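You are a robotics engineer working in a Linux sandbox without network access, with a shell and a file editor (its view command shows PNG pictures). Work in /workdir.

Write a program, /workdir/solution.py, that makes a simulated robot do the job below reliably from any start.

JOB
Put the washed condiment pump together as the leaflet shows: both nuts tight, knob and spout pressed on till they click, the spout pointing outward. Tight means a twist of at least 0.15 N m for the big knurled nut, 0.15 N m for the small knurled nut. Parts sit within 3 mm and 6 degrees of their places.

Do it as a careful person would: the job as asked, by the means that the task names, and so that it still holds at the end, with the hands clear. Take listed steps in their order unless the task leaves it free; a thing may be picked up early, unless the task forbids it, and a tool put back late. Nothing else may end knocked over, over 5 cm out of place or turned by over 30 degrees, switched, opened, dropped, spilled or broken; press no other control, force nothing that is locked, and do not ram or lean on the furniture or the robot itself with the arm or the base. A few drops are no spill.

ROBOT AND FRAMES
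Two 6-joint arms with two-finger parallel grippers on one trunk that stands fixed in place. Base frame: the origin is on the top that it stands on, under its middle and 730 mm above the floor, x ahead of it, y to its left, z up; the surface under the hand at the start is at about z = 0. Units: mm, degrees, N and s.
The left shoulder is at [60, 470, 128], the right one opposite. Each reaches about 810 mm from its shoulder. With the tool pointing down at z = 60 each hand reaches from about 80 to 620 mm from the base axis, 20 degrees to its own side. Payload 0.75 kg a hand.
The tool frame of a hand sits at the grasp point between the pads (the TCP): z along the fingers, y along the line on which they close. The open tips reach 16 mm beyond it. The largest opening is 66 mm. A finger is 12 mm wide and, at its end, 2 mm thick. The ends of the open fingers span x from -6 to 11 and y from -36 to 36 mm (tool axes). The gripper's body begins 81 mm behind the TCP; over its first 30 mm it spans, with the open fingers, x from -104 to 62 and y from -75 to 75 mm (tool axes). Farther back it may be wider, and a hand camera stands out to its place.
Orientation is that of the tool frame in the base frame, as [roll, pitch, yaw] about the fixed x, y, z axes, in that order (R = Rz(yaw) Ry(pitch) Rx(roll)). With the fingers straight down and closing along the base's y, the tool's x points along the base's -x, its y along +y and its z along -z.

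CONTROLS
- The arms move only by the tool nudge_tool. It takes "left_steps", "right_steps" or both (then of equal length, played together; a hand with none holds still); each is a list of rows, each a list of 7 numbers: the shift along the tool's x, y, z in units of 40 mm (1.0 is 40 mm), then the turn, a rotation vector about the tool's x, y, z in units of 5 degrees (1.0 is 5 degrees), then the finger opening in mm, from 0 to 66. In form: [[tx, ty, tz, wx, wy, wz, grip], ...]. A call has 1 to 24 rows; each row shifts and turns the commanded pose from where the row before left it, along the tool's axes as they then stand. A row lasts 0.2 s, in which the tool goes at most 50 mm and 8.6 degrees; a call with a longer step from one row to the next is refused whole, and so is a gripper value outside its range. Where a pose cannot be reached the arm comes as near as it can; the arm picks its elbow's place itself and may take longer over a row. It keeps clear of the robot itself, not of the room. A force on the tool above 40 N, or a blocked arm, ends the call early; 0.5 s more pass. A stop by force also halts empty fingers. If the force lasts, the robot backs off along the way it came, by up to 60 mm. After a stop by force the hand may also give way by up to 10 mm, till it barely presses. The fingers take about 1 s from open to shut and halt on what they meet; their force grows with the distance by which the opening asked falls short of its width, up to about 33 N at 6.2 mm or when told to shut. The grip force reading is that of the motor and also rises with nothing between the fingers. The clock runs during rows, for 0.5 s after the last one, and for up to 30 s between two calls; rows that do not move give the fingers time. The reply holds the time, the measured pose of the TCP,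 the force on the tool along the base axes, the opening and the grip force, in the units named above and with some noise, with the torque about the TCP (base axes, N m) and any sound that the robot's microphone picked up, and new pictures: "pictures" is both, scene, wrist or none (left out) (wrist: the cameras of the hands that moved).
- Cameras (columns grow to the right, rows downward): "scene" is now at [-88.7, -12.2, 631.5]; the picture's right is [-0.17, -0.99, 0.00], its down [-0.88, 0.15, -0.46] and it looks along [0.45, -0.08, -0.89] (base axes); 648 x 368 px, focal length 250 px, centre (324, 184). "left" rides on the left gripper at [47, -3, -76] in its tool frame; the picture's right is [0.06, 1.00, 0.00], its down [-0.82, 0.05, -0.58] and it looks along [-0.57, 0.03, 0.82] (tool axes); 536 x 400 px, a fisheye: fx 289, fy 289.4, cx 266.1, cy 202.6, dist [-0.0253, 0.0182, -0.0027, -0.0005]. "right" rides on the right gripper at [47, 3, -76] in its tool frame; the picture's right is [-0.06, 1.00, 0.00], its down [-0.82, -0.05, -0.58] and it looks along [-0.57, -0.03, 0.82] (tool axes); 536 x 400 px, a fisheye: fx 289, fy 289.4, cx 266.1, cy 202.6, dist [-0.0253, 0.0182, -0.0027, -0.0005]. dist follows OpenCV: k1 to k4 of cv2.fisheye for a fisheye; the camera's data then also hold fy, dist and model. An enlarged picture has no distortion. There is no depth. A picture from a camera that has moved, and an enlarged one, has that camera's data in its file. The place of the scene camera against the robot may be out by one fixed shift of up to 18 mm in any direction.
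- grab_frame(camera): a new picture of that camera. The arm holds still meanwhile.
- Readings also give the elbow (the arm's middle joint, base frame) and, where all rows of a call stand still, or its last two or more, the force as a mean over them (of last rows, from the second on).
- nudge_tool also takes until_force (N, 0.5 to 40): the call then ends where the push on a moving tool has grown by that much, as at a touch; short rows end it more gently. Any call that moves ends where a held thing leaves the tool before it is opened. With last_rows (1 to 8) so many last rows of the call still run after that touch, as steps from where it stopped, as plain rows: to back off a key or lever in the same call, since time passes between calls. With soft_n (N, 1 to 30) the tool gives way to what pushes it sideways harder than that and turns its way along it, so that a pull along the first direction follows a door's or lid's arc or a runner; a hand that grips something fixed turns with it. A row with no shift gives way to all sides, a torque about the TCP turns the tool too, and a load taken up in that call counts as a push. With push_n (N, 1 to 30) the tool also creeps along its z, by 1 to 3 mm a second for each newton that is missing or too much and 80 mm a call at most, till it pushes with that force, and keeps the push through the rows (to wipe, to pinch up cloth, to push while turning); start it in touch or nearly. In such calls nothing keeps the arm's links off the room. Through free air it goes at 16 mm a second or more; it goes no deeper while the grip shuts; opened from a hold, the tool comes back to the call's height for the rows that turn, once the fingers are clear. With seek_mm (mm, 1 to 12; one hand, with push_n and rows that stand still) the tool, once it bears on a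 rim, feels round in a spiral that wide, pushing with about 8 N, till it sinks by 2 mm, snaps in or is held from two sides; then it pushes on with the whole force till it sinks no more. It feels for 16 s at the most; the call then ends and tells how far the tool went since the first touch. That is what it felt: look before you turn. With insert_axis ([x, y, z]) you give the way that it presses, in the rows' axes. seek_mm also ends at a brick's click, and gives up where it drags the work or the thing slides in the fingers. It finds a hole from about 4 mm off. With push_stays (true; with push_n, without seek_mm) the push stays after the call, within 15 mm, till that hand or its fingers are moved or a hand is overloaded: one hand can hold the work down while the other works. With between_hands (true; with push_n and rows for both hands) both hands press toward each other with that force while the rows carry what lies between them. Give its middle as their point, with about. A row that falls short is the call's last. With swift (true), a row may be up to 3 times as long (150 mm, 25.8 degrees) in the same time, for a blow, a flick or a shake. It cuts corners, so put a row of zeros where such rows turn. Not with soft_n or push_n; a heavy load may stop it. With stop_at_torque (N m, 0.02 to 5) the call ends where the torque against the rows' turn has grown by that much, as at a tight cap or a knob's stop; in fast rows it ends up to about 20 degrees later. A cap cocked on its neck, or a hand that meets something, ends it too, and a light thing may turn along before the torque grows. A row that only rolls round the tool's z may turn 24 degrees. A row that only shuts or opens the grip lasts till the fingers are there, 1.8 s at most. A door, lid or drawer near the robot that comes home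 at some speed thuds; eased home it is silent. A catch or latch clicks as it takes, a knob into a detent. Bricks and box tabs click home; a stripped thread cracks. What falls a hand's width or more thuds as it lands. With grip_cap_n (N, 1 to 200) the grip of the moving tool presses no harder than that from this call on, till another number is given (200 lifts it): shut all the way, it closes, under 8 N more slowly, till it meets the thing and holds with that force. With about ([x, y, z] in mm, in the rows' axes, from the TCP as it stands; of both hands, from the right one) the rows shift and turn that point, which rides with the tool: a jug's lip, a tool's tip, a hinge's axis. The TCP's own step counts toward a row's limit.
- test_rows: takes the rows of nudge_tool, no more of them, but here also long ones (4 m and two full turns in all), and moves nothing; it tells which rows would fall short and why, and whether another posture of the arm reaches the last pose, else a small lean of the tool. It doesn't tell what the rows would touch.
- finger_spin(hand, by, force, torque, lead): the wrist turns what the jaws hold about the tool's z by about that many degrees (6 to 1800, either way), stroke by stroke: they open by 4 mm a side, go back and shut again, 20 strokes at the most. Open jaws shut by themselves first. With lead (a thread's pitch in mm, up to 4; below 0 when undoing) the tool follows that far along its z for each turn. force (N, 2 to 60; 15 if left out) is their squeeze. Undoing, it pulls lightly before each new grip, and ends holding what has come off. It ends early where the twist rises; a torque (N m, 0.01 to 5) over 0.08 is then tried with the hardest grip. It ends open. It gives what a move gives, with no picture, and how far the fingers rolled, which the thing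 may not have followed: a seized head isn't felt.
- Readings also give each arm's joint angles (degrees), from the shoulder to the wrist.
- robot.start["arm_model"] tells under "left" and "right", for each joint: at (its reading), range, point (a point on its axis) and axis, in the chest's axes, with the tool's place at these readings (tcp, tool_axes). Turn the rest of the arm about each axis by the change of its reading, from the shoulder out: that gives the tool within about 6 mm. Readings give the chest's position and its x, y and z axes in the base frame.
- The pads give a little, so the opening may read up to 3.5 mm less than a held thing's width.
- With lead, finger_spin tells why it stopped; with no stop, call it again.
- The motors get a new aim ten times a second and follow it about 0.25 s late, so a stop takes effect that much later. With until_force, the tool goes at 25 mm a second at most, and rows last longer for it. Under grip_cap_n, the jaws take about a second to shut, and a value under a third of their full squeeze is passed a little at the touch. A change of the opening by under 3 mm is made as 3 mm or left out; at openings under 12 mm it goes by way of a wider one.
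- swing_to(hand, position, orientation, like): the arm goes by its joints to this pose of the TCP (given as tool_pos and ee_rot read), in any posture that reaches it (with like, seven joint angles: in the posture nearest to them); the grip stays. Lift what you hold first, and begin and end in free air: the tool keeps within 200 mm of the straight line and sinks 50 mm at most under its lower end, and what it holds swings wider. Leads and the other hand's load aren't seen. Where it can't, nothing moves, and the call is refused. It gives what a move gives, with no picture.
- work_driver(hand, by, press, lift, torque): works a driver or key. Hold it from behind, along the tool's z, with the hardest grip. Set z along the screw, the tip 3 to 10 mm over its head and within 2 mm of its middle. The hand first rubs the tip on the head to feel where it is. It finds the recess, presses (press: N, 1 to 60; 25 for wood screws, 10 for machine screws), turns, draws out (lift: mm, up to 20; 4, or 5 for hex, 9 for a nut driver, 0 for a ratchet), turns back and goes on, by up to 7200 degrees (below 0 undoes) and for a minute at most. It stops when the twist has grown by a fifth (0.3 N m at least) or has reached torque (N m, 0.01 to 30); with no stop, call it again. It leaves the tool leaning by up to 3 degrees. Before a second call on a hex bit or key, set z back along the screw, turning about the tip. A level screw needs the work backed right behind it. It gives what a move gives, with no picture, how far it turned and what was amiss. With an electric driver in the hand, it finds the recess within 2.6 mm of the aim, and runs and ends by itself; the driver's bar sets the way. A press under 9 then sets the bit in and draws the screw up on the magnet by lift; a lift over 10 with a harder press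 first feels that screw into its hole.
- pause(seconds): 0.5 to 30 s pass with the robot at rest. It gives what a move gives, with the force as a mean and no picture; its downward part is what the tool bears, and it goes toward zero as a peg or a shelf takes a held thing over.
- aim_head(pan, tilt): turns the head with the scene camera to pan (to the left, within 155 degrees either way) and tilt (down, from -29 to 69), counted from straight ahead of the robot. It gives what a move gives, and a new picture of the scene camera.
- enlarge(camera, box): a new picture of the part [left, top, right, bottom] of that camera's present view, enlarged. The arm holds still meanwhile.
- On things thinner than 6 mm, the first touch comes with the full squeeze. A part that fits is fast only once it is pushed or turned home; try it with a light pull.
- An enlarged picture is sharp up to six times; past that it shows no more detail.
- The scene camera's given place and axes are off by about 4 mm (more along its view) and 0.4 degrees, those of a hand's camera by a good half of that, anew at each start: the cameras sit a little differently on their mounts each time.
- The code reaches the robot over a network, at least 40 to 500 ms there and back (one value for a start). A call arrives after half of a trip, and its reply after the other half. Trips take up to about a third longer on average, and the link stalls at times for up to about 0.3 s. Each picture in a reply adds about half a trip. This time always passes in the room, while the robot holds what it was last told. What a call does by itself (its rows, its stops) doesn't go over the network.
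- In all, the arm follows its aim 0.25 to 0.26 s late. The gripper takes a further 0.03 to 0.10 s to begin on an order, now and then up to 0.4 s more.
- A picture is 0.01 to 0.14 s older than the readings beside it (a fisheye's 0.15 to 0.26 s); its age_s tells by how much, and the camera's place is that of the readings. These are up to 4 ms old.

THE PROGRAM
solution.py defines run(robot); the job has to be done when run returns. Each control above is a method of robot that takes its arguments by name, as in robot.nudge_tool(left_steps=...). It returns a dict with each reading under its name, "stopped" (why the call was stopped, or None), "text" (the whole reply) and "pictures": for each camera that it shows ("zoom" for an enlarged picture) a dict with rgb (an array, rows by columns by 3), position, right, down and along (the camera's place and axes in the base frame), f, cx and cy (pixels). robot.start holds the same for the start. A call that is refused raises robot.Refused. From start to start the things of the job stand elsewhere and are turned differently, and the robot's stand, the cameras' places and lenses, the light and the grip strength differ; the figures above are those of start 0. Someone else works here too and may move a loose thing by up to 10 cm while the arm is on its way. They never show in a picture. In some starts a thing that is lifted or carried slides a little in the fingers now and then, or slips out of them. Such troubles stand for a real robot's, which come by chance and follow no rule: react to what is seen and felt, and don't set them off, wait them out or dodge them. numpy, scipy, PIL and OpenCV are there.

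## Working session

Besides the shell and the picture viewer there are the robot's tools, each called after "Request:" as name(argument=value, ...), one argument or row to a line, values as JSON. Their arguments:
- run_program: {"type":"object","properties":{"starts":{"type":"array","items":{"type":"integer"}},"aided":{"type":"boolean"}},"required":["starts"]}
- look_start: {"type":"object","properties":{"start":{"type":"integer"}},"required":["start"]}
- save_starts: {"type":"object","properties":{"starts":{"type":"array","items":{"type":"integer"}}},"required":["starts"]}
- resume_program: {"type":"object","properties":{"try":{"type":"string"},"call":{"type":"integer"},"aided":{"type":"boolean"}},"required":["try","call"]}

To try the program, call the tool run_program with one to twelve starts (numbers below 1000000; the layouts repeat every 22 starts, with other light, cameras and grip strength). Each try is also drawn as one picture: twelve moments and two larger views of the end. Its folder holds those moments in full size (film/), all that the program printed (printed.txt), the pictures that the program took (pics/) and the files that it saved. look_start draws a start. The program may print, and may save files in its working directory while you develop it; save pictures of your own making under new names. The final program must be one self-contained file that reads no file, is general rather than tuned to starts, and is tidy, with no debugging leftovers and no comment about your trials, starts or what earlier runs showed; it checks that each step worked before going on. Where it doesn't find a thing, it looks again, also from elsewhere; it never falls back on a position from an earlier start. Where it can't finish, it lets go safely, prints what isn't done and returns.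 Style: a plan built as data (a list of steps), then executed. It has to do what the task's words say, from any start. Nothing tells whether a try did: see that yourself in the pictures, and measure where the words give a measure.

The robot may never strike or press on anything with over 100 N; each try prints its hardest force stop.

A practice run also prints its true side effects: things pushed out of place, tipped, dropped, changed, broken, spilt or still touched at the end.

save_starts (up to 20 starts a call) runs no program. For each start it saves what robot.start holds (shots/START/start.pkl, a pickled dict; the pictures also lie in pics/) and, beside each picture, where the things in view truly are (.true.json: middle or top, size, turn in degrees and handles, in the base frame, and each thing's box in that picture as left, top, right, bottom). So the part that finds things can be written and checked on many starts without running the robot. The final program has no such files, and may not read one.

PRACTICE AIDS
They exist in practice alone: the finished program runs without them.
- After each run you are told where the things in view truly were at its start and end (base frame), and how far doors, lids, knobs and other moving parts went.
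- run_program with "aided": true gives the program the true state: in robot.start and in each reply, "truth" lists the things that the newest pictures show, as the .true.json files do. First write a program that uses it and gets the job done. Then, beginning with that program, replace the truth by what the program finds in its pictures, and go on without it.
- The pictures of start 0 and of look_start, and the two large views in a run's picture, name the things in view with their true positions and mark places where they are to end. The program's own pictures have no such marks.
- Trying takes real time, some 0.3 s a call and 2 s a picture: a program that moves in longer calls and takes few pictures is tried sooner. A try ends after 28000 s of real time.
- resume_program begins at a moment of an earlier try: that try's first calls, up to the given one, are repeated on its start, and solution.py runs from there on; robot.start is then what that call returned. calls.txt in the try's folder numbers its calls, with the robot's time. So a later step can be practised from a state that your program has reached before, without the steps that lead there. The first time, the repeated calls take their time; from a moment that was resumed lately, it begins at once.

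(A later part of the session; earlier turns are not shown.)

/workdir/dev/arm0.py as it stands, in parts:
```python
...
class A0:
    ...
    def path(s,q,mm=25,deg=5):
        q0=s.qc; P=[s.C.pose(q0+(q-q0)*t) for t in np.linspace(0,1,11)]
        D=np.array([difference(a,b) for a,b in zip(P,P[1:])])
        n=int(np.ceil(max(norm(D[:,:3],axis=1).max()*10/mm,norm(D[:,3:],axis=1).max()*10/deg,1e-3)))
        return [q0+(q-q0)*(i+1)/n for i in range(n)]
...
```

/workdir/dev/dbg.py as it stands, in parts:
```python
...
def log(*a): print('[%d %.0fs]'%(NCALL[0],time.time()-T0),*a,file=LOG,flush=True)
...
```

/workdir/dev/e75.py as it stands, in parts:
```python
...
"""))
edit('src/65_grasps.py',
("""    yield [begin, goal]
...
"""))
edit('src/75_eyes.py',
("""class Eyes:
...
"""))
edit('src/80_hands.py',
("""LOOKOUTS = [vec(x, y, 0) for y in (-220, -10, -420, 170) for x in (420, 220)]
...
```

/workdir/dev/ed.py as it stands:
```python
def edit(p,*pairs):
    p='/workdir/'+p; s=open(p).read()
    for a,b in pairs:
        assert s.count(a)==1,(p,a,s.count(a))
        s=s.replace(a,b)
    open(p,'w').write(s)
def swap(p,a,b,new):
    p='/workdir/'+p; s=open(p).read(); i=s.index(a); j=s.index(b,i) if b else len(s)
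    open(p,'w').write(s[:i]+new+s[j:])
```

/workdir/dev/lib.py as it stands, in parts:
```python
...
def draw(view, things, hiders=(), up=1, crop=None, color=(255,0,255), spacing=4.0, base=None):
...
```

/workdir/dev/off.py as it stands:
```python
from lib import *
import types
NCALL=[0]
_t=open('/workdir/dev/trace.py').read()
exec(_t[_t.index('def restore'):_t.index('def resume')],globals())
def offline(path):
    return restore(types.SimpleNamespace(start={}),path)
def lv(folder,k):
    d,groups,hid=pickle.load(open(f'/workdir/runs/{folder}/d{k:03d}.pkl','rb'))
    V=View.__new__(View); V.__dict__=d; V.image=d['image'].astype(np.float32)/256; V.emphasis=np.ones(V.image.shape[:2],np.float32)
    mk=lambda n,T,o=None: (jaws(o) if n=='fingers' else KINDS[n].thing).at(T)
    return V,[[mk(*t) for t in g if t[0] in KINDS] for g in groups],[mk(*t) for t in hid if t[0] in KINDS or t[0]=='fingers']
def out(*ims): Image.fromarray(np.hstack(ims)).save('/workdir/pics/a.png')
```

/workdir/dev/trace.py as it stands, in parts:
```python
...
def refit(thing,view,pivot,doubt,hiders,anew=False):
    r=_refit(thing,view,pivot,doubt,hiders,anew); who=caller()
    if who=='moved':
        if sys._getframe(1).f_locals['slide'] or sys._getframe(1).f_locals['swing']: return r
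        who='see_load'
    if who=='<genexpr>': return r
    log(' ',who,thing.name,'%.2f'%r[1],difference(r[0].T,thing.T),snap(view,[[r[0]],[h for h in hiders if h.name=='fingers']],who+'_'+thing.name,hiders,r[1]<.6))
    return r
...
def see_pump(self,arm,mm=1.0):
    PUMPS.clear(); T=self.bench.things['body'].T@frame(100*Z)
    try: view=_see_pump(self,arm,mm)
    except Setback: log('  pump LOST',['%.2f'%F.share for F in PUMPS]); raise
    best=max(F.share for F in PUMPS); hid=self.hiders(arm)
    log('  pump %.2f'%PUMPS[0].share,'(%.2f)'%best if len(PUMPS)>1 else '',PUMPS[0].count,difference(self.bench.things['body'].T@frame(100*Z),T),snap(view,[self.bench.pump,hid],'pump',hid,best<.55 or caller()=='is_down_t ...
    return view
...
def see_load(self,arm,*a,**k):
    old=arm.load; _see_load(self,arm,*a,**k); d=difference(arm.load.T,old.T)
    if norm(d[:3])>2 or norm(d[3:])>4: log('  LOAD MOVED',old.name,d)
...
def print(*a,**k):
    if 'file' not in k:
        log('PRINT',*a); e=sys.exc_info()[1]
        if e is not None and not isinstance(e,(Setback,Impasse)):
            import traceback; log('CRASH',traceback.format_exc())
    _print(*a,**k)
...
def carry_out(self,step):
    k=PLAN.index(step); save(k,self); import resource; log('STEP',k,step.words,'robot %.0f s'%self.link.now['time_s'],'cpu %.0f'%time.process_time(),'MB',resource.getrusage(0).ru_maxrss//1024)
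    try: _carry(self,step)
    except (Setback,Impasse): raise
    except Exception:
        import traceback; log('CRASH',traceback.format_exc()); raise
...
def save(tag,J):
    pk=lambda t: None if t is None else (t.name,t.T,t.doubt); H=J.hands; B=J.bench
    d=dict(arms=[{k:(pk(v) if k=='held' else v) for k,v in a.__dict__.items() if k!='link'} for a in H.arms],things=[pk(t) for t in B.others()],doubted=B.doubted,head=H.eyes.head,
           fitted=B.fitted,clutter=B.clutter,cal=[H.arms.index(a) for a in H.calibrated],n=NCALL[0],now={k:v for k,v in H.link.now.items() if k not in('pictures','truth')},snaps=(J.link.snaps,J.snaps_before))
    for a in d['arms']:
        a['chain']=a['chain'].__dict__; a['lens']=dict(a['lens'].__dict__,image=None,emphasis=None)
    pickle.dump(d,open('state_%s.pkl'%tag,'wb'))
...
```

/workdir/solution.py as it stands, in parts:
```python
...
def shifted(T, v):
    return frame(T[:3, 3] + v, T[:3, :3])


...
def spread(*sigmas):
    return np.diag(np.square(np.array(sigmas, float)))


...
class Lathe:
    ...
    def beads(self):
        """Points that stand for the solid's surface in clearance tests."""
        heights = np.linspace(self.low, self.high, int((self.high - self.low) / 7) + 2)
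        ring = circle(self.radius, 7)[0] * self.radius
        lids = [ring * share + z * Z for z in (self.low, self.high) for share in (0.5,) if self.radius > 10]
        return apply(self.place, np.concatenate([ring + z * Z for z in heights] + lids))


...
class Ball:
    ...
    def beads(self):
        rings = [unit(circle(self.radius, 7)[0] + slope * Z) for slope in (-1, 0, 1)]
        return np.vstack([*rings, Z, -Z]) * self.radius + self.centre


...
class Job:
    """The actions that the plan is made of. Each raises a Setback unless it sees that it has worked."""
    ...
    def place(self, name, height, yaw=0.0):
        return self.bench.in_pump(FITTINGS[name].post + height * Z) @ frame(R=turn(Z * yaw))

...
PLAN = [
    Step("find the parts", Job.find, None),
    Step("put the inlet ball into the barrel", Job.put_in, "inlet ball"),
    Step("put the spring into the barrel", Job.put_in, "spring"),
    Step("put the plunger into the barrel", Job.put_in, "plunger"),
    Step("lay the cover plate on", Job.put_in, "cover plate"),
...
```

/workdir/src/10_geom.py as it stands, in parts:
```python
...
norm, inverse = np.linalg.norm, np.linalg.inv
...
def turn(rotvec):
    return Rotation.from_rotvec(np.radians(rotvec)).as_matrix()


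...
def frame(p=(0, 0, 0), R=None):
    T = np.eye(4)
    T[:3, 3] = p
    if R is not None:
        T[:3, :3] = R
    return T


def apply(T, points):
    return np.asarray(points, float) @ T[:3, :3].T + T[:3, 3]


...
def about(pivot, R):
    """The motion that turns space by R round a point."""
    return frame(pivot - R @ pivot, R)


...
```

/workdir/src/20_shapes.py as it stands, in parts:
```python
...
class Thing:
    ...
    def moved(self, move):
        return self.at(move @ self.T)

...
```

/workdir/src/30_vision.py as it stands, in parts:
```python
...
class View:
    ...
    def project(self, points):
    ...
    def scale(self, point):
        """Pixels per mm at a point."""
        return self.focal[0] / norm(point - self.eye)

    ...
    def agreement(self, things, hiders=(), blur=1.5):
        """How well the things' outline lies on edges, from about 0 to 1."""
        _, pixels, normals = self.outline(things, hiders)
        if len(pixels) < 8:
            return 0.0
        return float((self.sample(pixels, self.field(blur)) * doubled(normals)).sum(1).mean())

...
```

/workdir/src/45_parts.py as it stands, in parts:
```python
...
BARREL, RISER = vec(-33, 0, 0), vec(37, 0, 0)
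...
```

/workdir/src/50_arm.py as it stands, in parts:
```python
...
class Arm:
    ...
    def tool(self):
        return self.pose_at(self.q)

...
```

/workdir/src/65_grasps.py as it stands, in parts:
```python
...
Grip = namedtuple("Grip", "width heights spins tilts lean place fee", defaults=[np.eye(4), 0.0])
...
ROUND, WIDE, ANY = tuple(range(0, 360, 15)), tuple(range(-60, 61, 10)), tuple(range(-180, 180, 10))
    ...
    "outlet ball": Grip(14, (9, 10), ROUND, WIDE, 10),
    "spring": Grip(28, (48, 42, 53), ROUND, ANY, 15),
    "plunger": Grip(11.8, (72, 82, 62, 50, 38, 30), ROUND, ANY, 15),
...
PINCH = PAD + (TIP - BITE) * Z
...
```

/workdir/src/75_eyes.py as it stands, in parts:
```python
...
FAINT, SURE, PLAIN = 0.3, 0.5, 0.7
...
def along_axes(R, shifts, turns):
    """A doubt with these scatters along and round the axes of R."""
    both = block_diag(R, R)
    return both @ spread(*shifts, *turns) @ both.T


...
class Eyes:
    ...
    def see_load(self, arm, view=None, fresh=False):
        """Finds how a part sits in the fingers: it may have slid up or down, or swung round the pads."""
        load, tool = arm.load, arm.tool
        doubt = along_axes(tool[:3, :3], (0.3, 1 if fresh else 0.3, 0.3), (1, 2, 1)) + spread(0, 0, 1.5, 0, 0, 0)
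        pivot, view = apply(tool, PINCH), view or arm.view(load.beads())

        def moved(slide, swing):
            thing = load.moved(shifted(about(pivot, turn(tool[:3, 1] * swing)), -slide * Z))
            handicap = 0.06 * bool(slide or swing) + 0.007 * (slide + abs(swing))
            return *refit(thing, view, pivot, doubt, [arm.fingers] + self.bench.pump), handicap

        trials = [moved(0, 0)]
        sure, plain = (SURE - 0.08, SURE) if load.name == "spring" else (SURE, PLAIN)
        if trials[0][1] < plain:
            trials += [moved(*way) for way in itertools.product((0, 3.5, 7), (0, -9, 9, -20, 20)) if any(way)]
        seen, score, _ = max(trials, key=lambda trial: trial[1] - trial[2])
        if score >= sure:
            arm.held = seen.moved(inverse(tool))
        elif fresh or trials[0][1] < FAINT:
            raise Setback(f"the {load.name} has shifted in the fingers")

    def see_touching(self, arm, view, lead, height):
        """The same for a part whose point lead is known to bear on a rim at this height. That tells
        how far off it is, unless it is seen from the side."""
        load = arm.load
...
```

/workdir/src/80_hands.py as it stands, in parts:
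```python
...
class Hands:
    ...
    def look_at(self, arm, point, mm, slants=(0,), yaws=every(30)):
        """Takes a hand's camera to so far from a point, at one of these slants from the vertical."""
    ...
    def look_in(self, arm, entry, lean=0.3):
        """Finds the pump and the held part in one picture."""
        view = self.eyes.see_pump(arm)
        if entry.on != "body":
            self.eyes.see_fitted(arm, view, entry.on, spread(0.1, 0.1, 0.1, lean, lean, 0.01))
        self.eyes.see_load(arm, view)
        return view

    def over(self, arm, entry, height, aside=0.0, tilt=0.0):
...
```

```bash
cd /workdir/dev; export OMP_NUM_THREADS=1 OPENBLAS_NUM_THREADS=1; cat > t80.py <<'E'
from off import *
# landscape of the held spring's score over swing and slide
def scan(folder,k):
    V,groups,hid=lv(folder,k); sp=groups[0][0]; fing=[h for h in hid if h.name=='fingers'][0]; tool=fing.T
    pivot=apply(tool,PINCH); rel=inverse(tool)@sp.T
    swing0=np.degrees(np.arctan2(rel[0,2],-rel[2,2]))
    t=time.time(); best=[]
    swings=np.arange(-45,46,1.0); slides=np.arange(-8,8.1,1.0)
    S=np.zeros((len(swings),len(slides)))
    for i,a in enumerate(swings):
        for j,s in enumerate(slides):
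            th=sp.moved(about(pivot,turn(tool[:3,1]*a))@frame(sp.axis*s))
            S[i,j]=V.agreement([th],hid)
    print(folder,k,'swing0 %.1f'%swing0,'foot in tool',rel[:3,3],'%.0fs'%(time.time()-t))
    print(' '.join('%d:%.2f'%(a,S[i].max()) for i,a in enumerate(swings) if S[i].max()>S.max()-0.06))
    i,j=np.unravel_index(S.argmax(),S.shape); th=sp.moved(about(pivot,turn(tool[:3,1]*swings[i]))@frame(sp.axis*slides[j]))
    print('  best',swings[i],slides[j],S.max(),'at 0',S[45,8])
    m=cv2.resize(cv2.applyColorMap((np.clip((S-0.2)/0.5,0,1)*255).astype(np.uint8),cv2.COLORMAP_JET)[...,::-1],(136,480),interpolation=cv2.INTER_NEAREST)
    return np.hstack([cv2.resize(draw(V,[th],hid,spacing=6),(480,480)),m])
ims=[scan('074_start2225',k) for k in (19,26,28,43)]+[scan('074_start2232',k) for k in (37,47)]
Image.fromarray(np.vstack([np.hstack(ims[:3]),np.hstack(ims[3:])])).save('../pics/a.png')
E
python t80.py
```

```text
074_start2225 19 swing0 0.6 foot in tool [ 1.19  0.58 63.44] 2s
0:0.52 1:0.46
  best 0.0 0.0 0.520163357257843 at 0 0.520163357257843
074_start2225 26 swing0 1.1 foot in tool [ 2.29 -0.09 63.59] 3s
-15:0.56 -14:0.58 -13:0.58 -12:0.58 -11:0.58 -10:0.58 -9:0.58 -8:0.60 -7:0.61 -6:0.60 -5:0.61 -4:0.60 -3:0.61 -2:0.61 -1:0.61 0:0.59 1:0.58 2:0.56
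  best -2.0 6.0 0.6110236644744873 at 0 0.5943682193756104
074_start2225 28 swing0 4.4 foot in tool [-0.76  0.24 63.09] 3s
-14:0.54 -11:0.55 -10:0.57 -9:0.57 -8:0.58 -7:0.59 -6:0.59 -5:0.60 -4:0.60 -3:0.60 -2:0.59 -1:0.59 0:0.60 1:0.58 2:0.57 3:0.58 4:0.56 5:0.54 6:0.55
  best -4.0 6.0 0.6014114022254944 at 0 0.582857072353363
074_start2225 43 swing0 6.9 foot in tool [-3.86  0.3  62.53] 2s
-2:0.57 -1:0.58 0:0.58 1:0.59 2:0.60 3:0.61 4:0.60 5:0.59 6:0.60 7:0.59
  best 3.0 0.0 0.6124322414398193 at 0 0.5830889940261841
074_start2232 37 swing0 14.7 foot in tool [-11.64   1.42  60.25] 2s
-1:0.57 0:0.60 1:0.59 2:0.60 3:0.60 4:0.61 5:0.60 6:0.61 7:0.61 8:0.60 9:0.61 10:0.61 11:0.60 12:0.61 13:0.61 14:0.63 15:0.61 16:0.62 17:0.59
  best 14.0 -4.0 0.6268953680992126 at 0 0.5797240734100342
074_start2232 47 swing0 20.4 foot in tool [-15.04   1.06  60.81] 2s
1:0.57 2:0.57 5:0.57 8:0.57 9:0.57 10:0.58 11:0.58 12:0.58 13:0.58 14:0.59 15:0.59 16:0.60 17:0.60 18:0.62 19:0.62 20:0.61 21:0.58
  best 19.0 1.0 0.6246793866157532 at 0 0.5465602874755859
```

View /workdir/pics/a.png

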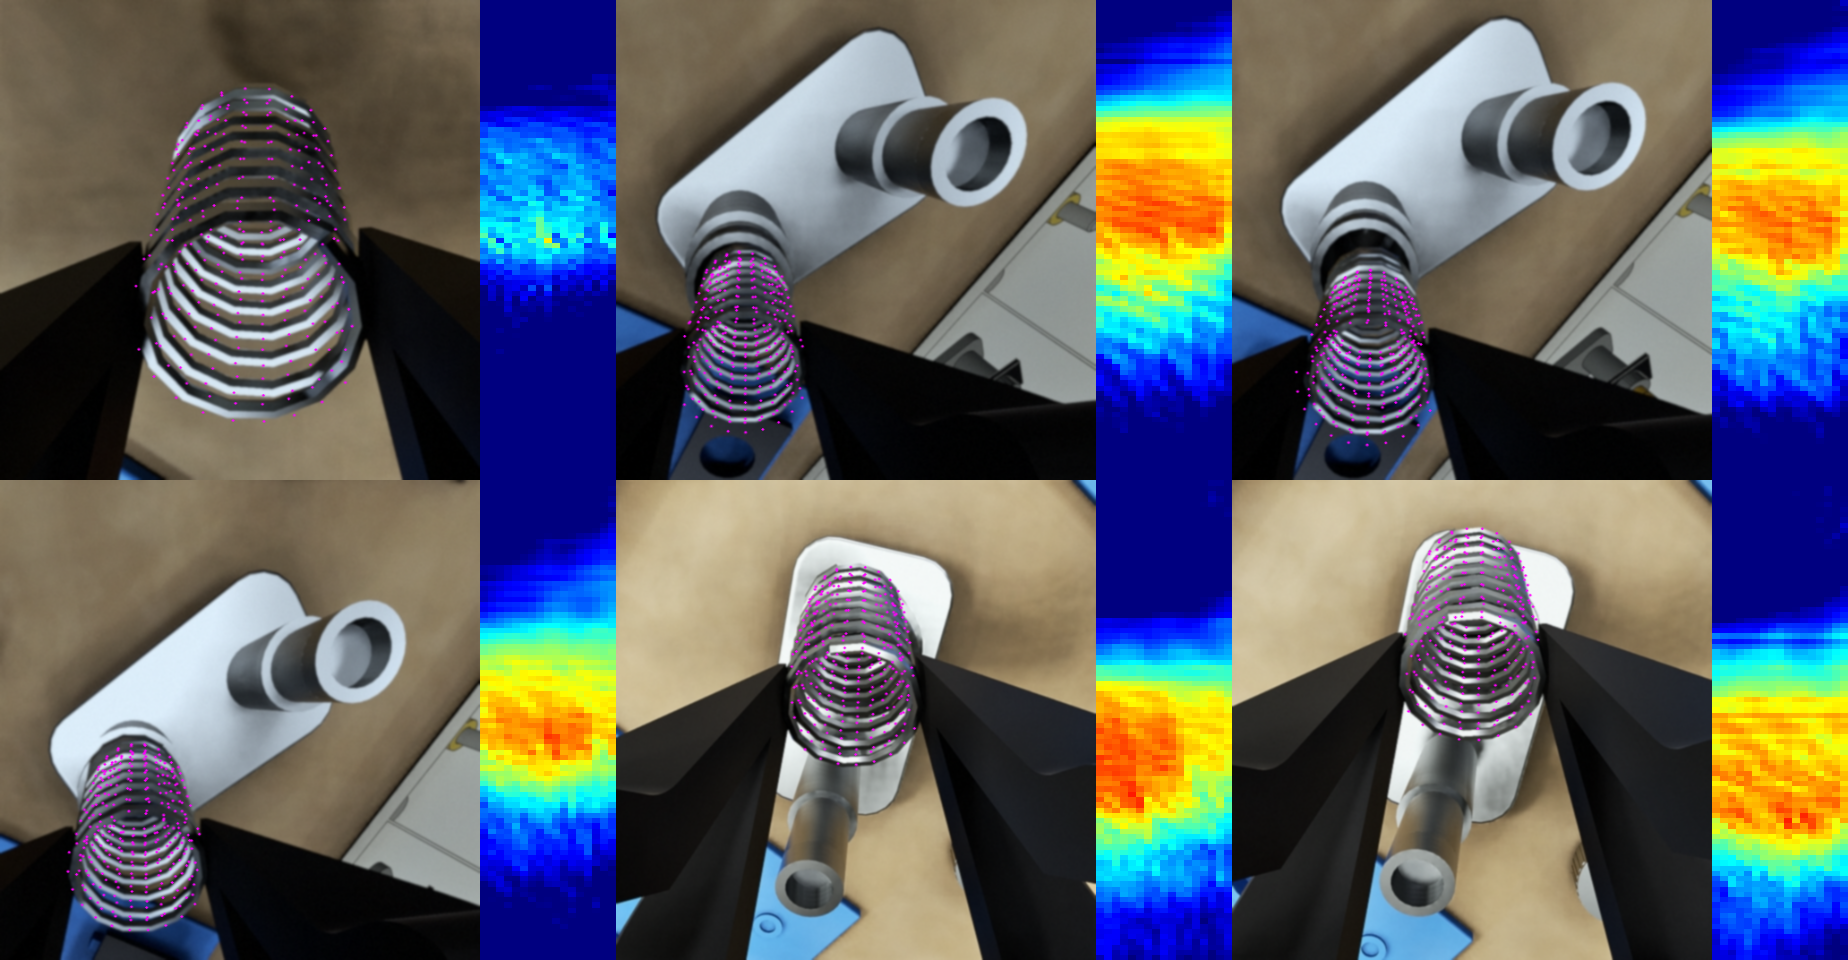

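```bash
cd /workdir/dev; export OMP_NUM_THREADS=1 OPENBLAS_NUM_THREADS=1; cat > t81.py <<'E'
from off import *
import re
def scan(folder,k):
    V,groups,hid=lv(folder,k); sp=groups[0][0]; fing=[h for h in hid if h.name=='fingers'][0]; tool=fing.T
    pivot=apply(tool,PINCH); rel=inverse(tool)@sp.T
    swing0=np.degrees(np.arctan2(rel[0,2],-rel[2,2]))
    swings=np.arange(-24,25,1.0); slides=np.arange(-9,9.1,1.0); out=[]
    for blur in (1.5,0.8):
        S=np.zeros((len(swings),len(slides)))
        for i,a in enumerate(swings):
            for j,s in enumerate(slides):
                S[i,j]=V.agreement([sp.moved(about(pivot,turn(tool[:3,1]*a))@frame(sp.axis*s))],hid,blur)
        far=S.copy(); far[22:27,7:12]=0; i,j=np.unravel_index(far.argmax(),S.shape)
        out.append('at0 %.2f rival %.2f (%d,%d) med %.2f'%(S[24,9],far.max(),swings[i],slides[j],np.median(S[14:35])))
    print(folder,k,'swing %.0f scale %.1f'%(swing0,V.scale(sp.middle)),' | '.join(out),flush=True)
for d in sorted(glob.glob('/workdir/runs/0[57][2347]_start*')):
    if not os.path.exists(d+'/log.txt'): continue
    ks=[int(m) for m in re.findall(r'd(\d+)_see_load_spring',open(d+'/log.txt').read())]
    for k in ks[:3]:
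        if os.path.exists(d+'/d%03d.pkl'%k): scan(os.path.basename(d),k)
E
python t81.py
```

```text
053_start10 19 swing 0 scale 7.1 at0 0.56 rival 0.48 (-4,-1) med 0.37 | at0 0.36 rival 0.28 (1,-4) med 0.20
053_start17 20 swing -30 scale 3.4 at0 0.60 rival 0.46 (3,0) med 0.33 | at0 0.47 rival 0.32 (-1,-8) med 0.18
053_start17 22 swing -30 scale 3.4 at0 0.58 rival 0.47 (3,0) med 0.34 | at0 0.45 rival 0.33 (-1,-8) med 0.19
053_start18 26 swing -10 scale 7.3 at0 0.49 rival 0.36 (-7,3) med 0.26 | at0 0.30 rival 0.22 (-7,3) med 0.14
053_start29 18 swing -10 scale 7.3 at0 0.52 rival 0.37 (1,8) med 0.28 | at0 0.34 rival 0.24 (1,8) med 0.15
053_start47 16 swing 0 scale 7.8 at0 0.56 rival 0.48 (0,-7) med 0.34 | at0 0.38 rival 0.28 (-1,-8) med 0.18
053_start53 20 swing -20 scale 6.6 at0 0.60 rival 0.41 (-1,-8) med 0.25 | at0 0.42 rival 0.25 (-1,-8) med 0.14
053_start53 22 swing -20 scale 4.2 at0 0.54 rival 0.43 (-3,-1) med 0.32 | at0 0.41 rival 0.27 (-1,-8) med 0.17
053_start53 24 swing -20 scale 4.1 at0 0.54 rival 0.45 (-2,-4) med 0.35 | at0 0.39 rival 0.28 (0,-7) med 0.19
057_start23 31 swing -9 scale 7.2 at0 0.57 rival 0.41 (-1,-8) med 0.29 | at0 0.39 rival 0.25 (-1,-8) med 0.16
057_start23 35 swing -9 scale 4.0 at0 0.58 rival 0.54 (-3,-1) med 0.44 | at0 0.41 rival 0.32 (-3,-1) med 0.24
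057_start27 19 swing -10 scale 7.2 at0 0.59 rival 0.41 (-9,4) med 0.29 | at0 0.41 rival 0.26 (-9,4) med 0.16
057_start27 21 swing -10 scale 4.1 at0 0.57 rival 0.52 (-9,0) med 0.43 | at0 0.41 rival 0.31 (-9,4) med 0.23
057_start27 23 swing -10 scale 4.1 at0 0.59 rival 0.52 (-3,2) med 0.44 | at0 0.43 rival 0.31 (-9,4) med 0.24
057_start30 22 swing -20 scale 4.0 at0 0.60 rival 0.46 (-1,-8) med 0.33 | at0 0.44 rival 0.28 (-1,-8) med 0.18
057_start30 24 swing -20 scale 3.8 at0 0.58 rival 0.48 (-1,-8) med 0.36 | at0 0.42 rival 0.30 (-1,-8) med 0.20
057_start33 18 swing -10 scale 7.2 at0 0.58 rival 0.43 (-1,-8) med 0.30 | at0 0.40 rival 0.26 (-1,-8) med 0.16
057_start34 20 swing -59 scale 2.0 at0 0.54 rival 0.47 (3,1) med 0.28 | at0 0.40 rival 0.31 (3,1) med 0.15
057_start37 16 swing 0 scale 7.3 at0 0.55 rival 0.48 (-8,3) med 0.39 | at0 0.37 rival 0.28 (0,-7) med 0.20
057_start38 26 swing -10 scale 7.3 at0 0.58 rival 0.40 (1,-7) med 0.28 | at0 0.40 rival 0.26 (1,-7) med 0.15
057_start40 25 swing -10 scale 7.2 at0 0.58 rival 0.40 (0,-7) med 0.28 | at0 0.41 rival 0.24 (0,-7) med 0.15
072_start2201 24 swing 0 scale 7.4 at0 0.52 rival 0.48 (1,-4) med 0.36 | at0 0.32 rival 0.29 (0,-5) med 0.19
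072_start2202 19 swing 0 scale 7.2 at0 0.58 rival 0.48 (0,-7) med 0.36 | at0 0.37 rival 0.29 (0,-7) med 0.19
072_start2207 18 swing -10 scale 7.2 at0 0.54 rival 0.37 (0,-7) med 0.26 | at0 0.36 rival 0.22 (0,-7) med 0.14
072_start2207 20 swing -10 scale 4.1 at0 0.59 rival 0.51 (-3,-1) med 0.41 | at0 0.43 rival 0.32 (-1,-8) med 0.22
072_start2207 22 swing -10 scale 4.0 at0 0.59 rival 0.54 (-3,-1) med 0.42 | at0 0.42 rival 0.30 (-3,-1) med 0.22
072_start2217 20 swing -31 scale 3.5 at0 0.54 rival 0.44 (-1,-8) med 0.31 | at0 0.43 rival 0.30 (-1,-8) med 0.17
072_start2217 22 swing -31 scale 3.5 at0 0.53 rival 0.41 (-1,-8) med 0.31 | at0 0.42 rival 0.28 (-1,-8) med 0.17
072_start2218 23 swing -10 scale 7.2 at0 0.60 rival 0.41 (0,-7) med 0.29 | at0 0.42 rival 0.24 (0,-7) med 0.15
073_start2205 18 swing -10 scale 7.2 at0 0.59 rival 0.41 (-1,7) med 0.29 | at0 0.42 rival 0.26 (-1,7) med 0.15
073_start2208 19 swing -20 scale 6.6 at0 0.60 rival 0.38 (-1,7) med 0.25 | at0 0.41 rival 0.24 (-1,7) med 0.13
073_start2208 21 swing -20 scale 4.2 at0 0.57 rival 0.42 (-6,0) med 0.31 | at0 0.43 rival 0.26 (1,-7) med 0.17
073_start2208 23 swing -20 scale 4.2 at0 0.59 rival 0.47 (-1,-8) med 0.34 | at0 0.44 rival 0.30 (-1,-8) med 0.18
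073_start2211 18 swing -10 scale 6.9 at0 0.55 rival 0.39 (-4,-1) med 0.28 | at0 0.39 rival 0.24 (1,-7) med 0.15
073_start2215 16 swing -0 scale 7.4 at0 0.59 rival 0.48 (0,-7) med 0.36 | at0 0.37 rival 0.29 (1,-4) med 0.19
073_start2223 21 swing -9 scale 7.3 at0 0.50 rival 0.38 (1,8) med 0.28 | at0 0.36 rival 0.24 (1,-7) med 0.14
073_start2223 23 swing -9 scale 4.2 at0 0.55 rival 0.49 (-3,2) med 0.40 | at0 0.38 rival 0.29 (1,8) med 0.21
073_start2223 25 swing -9 scale 4.2 at0 0.54 rival 0.50 (-8,2) med 0.41 | at0 0.36 rival 0.29 (-9,4) med 0.22
073_start2228 20 swing -10 scale 7.3 at0 0.54 rival 0.43 (-1,-8) med 0.29 | at0 0.33 rival 0.28 (-1,-8) med 0.16
073_start2228 21 swing -10 scale 7.3 at0 0.59 rival 0.45 (-1,-8) med 0.30 | at0 0.39 rival 0.29 (-1,-8) med 0.16
073_start2231 20 swing -20 scale 4.2 at0 0.60 rival 0.46 (-4,1) med 0.34 | at0 0.45 rival 0.29 (-1,-8) med 0.19
073_start2231 22 swing -20 scale 4.1 at0 0.58 rival 0.49 (-1,-8) med 0.37 | at0 0.43 rival 0.32 (-1,-8) med 0.20
074_start2216 19 swing -30 scale 6.2 at0 0.56 rival 0.39 (-1,7) med 0.22 | at0 0.40 rival 0.25 (-1,7) med 0.12
074_start2216 20 swing -30 scale 6.2 at0 0.59 rival 0.40 (1,-7) med 0.22 | at0 0.41 rival 0.25 (1,-7) med 0.12
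074_start2216 26 swing -10 scale 7.2 at0 0.55 rival 0.40 (1,-7) med 0.28 | at0 0.38 rival 0.26 (1,-7) med 0.15
074_start2221 18 swing -20 scale 6.6 at0 0.55 rival 0.37 (-1,-8) med 0.23 | at0 0.39 rival 0.23 (-1,-8) med 0.13
074_start2221 20 swing -20 scale 4.4 at0 0.55 rival 0.45 (-3,-1) med 0.30 | at0 0.40 rival 0.29 (-1,-8) med 0.16
074_start2221 22 swing -20 scale 4.4 at0 0.57 rival 0.45 (-1,-8) med 0.31 | at0 0.41 rival 0.29 (-1,-8) med 0.17
074_start2224 18 swing 0 scale 7.5 at0 0.55 rival 0.47 (1,-7) med 0.35 | at0 0.34 rival 0.28 (1,-7) med 0.19
074_start2225 19 swing 1 scale 7.5 at0 0.52 rival 0.44 (-3,-1) med 0.33 | at0 0.33 rival 0.27 (0,-7) med 0.18
074_start2229 18 swing -9 scale 7.2 at0 0.55 rival 0.41 (-1,-8) med 0.28 | at0 0.36 rival 0.25 (-1,-8) med 0.15
074_start2229 22 swing -10 scale 4.0 at0 0.59 rival 0.50 (-1,-8) med 0.41 | at0 0.42 rival 0.32 (-1,-8) med 0.22
074_start2245 19 swing 0 scale 7.4 at0 0.59 rival 0.50 (0,-7) med 0.38 | at0 0.38 rival 0.31 (0,-7) med 0.20
```

```bash
cd /workdir/dev; cat > t82.py <<'E'
from off import *
import re
ims=[]
for d in sorted(glob.glob('/workdir/runs/07[34]_start*'))[:20]:
    t=open(d+'/log.txt').read(); t=t[t.index('STEP 2 '):t.index('STEP 3 ')]
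    m=re.findall(r'shows_in_barrel spring ([-0-9.]+).*(d\d+)_',t)
    if not m: continue
    k=int(m[-1][1][1:])
    for kk in (k-1,k):
        if os.path.exists(d+'/d%03d.pkl'%kk): break
    V,g,h=lv(os.path.basename(d),k-1)
    body=[x for x in g[0] if x.name=='body'][0]
    c=V.project(apply(body.T,BARREL+107*Z))[0]; r=V.scale(apply(body.T,BARREL+107*Z))*22
    M=np.array([[120/r,0,120-c[0]*120/r],[0,120/r,120-c[1]*120/r]])
    im=cv2.warpAffine(V.image,M,(240,240),flags=cv2.INTER_CUBIC)
    im=(np.clip(im/255,0,1)**0.45*255).astype(np.uint8); cv2.putText(im,d[-4:]+' '+m[-1][0],(3,14),0,0.5,(255,0,255),1); ims.append(im)
while len(ims)%5: ims.append(ims[0]*0)
Image.fromarray(np.vstack([np.hstack(ims[i:i+5]) for i in range(0,len(ims),5)])).save('../pics/a.png')
E
python t82.py
```

```text
(no output)
```

View /workdir/pics/a.png

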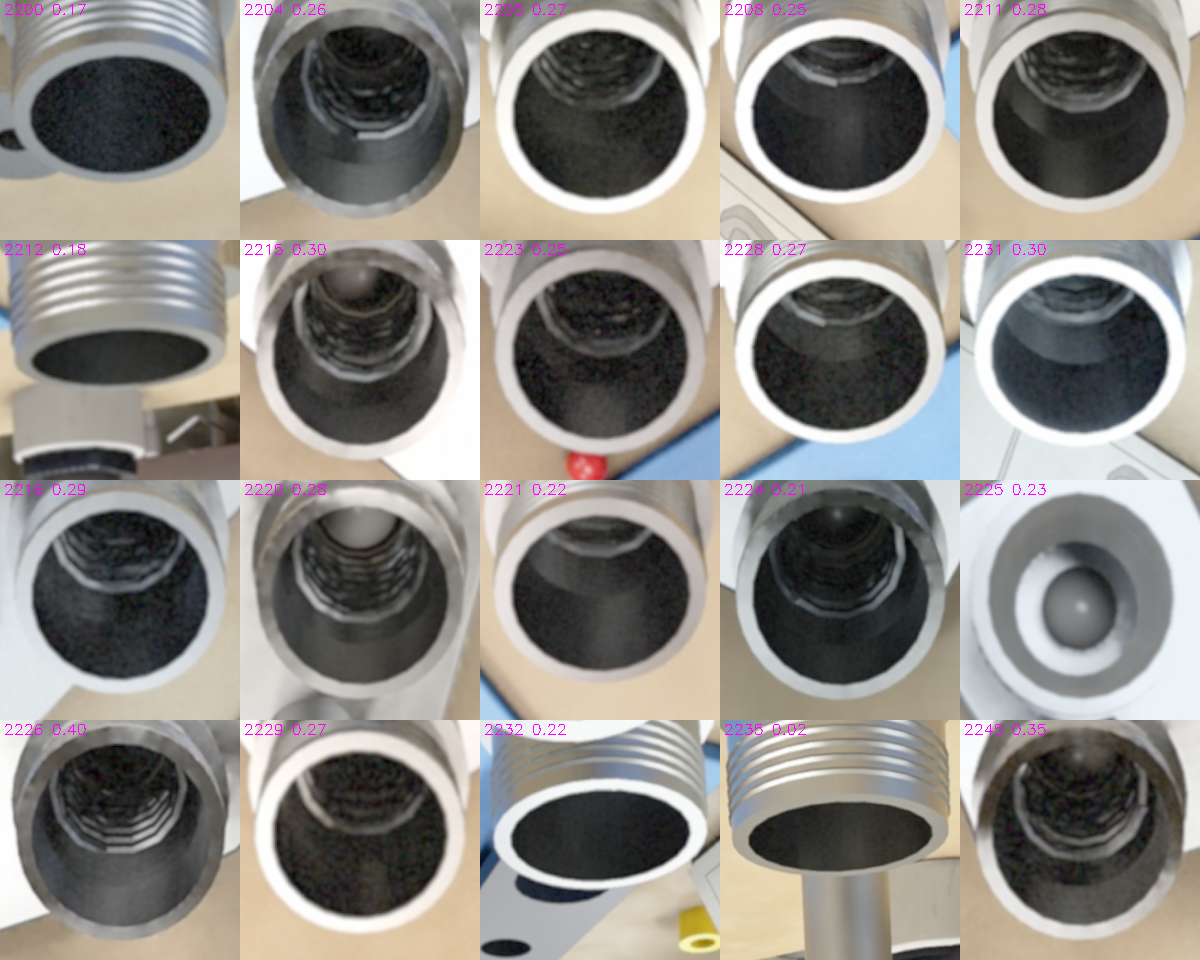

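```bash
cd /workdir; python - <<'E'
import sys; sys.path.insert(0,'/workdir/dev')
from ed import *
edit('src/75_eyes.py',('''        """Finds how a part sits in the fingers: it may have slid up or down, or swung round the pads."""
        load, tool = arm.load, arm.tool
        doubt = along_axes(tool[:3, :3], (0.3, 1 if fresh else 0.3, 0.3), (1, 2, 1)) + spread(0, 0, 1.5, 0, 0, 0)
        pivot, view = apply(tool, PINCH), view or arm.view(load.beads())

        def moved(slide, swing):
            thing = load.moved(shifted(about(pivot, turn(tool[:3, 1] * swing)), -slide * Z))
            handicap = 0.06 * bool(slide or swing) + 0.007 * (slide + abs(swing))
            return *refit(thing, view, pivot, doubt, [arm.fingers] + self.bench.pump), handicap

        trials = [moved(0, 0)]
        sure, plain = (SURE - 0.08, SURE) if load.name == "spring" else (SURE, PLAIN)
        if trials[0][1] < plain:
            trials += [moved(*way) for way in itertools.product((0, 3.5, 7), (0, -9, 9, -20, 20)) if any(way)]
        seen, score, _ = max(trials, key=lambda trial: trial[1] - trial[2])
        if score >= sure:
''','''        """Finds how a part sits in the fingers: it may have slid up or down, or swung round the pads.
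        A spring's coils match in many poses, so these are combed finely."""
        load, tool, hiders = arm.load, arm.tool, [arm.fingers] + self.bench.pump
        doubt = along_axes(tool[:3, :3], (0.3, 1 if fresh else 0.3, 0.3), (1, 2, 1)) + spread(0, 0, 1.5, 0, 0, 0)
        pivot, view, spring = apply(tool, PINCH), view or arm.view(load.beads()), load.name == "spring"

        def slipped(slide, swing):
            return load.moved(shifted(about(pivot, turn(tool[:3, 1] * swing)), -slide * Z))

        def moved(slide, swing):
            handicap = (0.06 * bool(slide or swing) + 0.007 * (abs(slide) + abs(swing))) / (3 if spring else 1)
            return *refit(slipped(slide, swing), view, pivot, doubt, hiders), handicap

        trials = [moved(0, 0)]
        if trials[0][1] < PLAIN:
            ways = itertools.product((0, 3.5, 7), (0, -9, 9, -20, 20))
            if spring:
                ways = itertools.product(range(-3, 12), range(-24, 25))
                ways = sorted(ways, key=lambda way: -view.agreement([slipped(*way)], hiders))[:3]
            trials += [moved(*way) for way in ways if any(way)]
        seen, score, _ = max(trials, key=lambda trial: trial[1] - trial[2])
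        if score >= SURE - 0.08 * spring:
'''))
edit('src/80_hands.py',('''        """Finds the pump and the held part in one picture."""''','''        """Finds the pump and the held part from where the hand is. A spring needs a closer picture,
        lest its coils blur into each other."""'''),
('''        self.eyes.see_load(arm, view)
        return view
''','''        if arm.held.name == "spring":
            view = arm.view(arm.load.beads())
        self.eyes.see_load(arm, view)
        return view
'''))
edit('src/65_grasps.py',('"spring": Grip(28, (48, 42, 53), ROUND, ANY, 15)','"spring": Grip(28, (48, 42, 53), ROUND, ANY, 25)'))
E
cat > dev/p14.py <<'E'
def run(robot):
    J=Job(robot)
    for step in PLAN[:3]: J.carry_out(step)
    for mm in (125,90):
        J.hands.look_at(J.arm,J.place('spring',128)[:3,3],mm)
        v=J.eyes.see_pump(J.arm,1.5); log('TOP',mm,snap(v,[J.bench.pump,[]],'top'))
_snap=snap
def snap(view,groups,tag,hiders=(),keep=True): return _snap(view,groups,tag,hiders,keep or 'spring' in tag)
E
cat dev/build.py; python dev/build.py dbg.py trace.py p14.py; tail -12 solution.py
```

```text
import glob,sys
src=''.join(open(f).read() for f in sorted(glob.glob('/workdir/src/[0-9]*.py')))
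for f in sys.argv[1:]: src+='\n\n'+open('/workdir/dev/'+f).read()
open('/workdir/solution.py','w').write(src); compile(src,'solution.py','exec'); print(len(src.splitlines()),'lines')
2743 lines
        try: J.carry_out(step)
        except Impasse as e: log('IMPASSE',e); J.give_up(); return


def run(robot):
    J=Job(robot)
    for step in PLAN[:3]: J.carry_out(step)
    for mm in (125,90):
        J.hands.look_at(J.arm,J.place('spring',128)[:3,3],mm)
        v=J.eyes.see_pump(J.arm,1.5); log('TOP',mm,snap(v,[J.bench.pump,[]],'top'))
_snap=snap
def snap(view,groups,tag,hiders=(),keep=True): return _snap(view,groups,tag,hiders,keep or 'spring' in tag)
```

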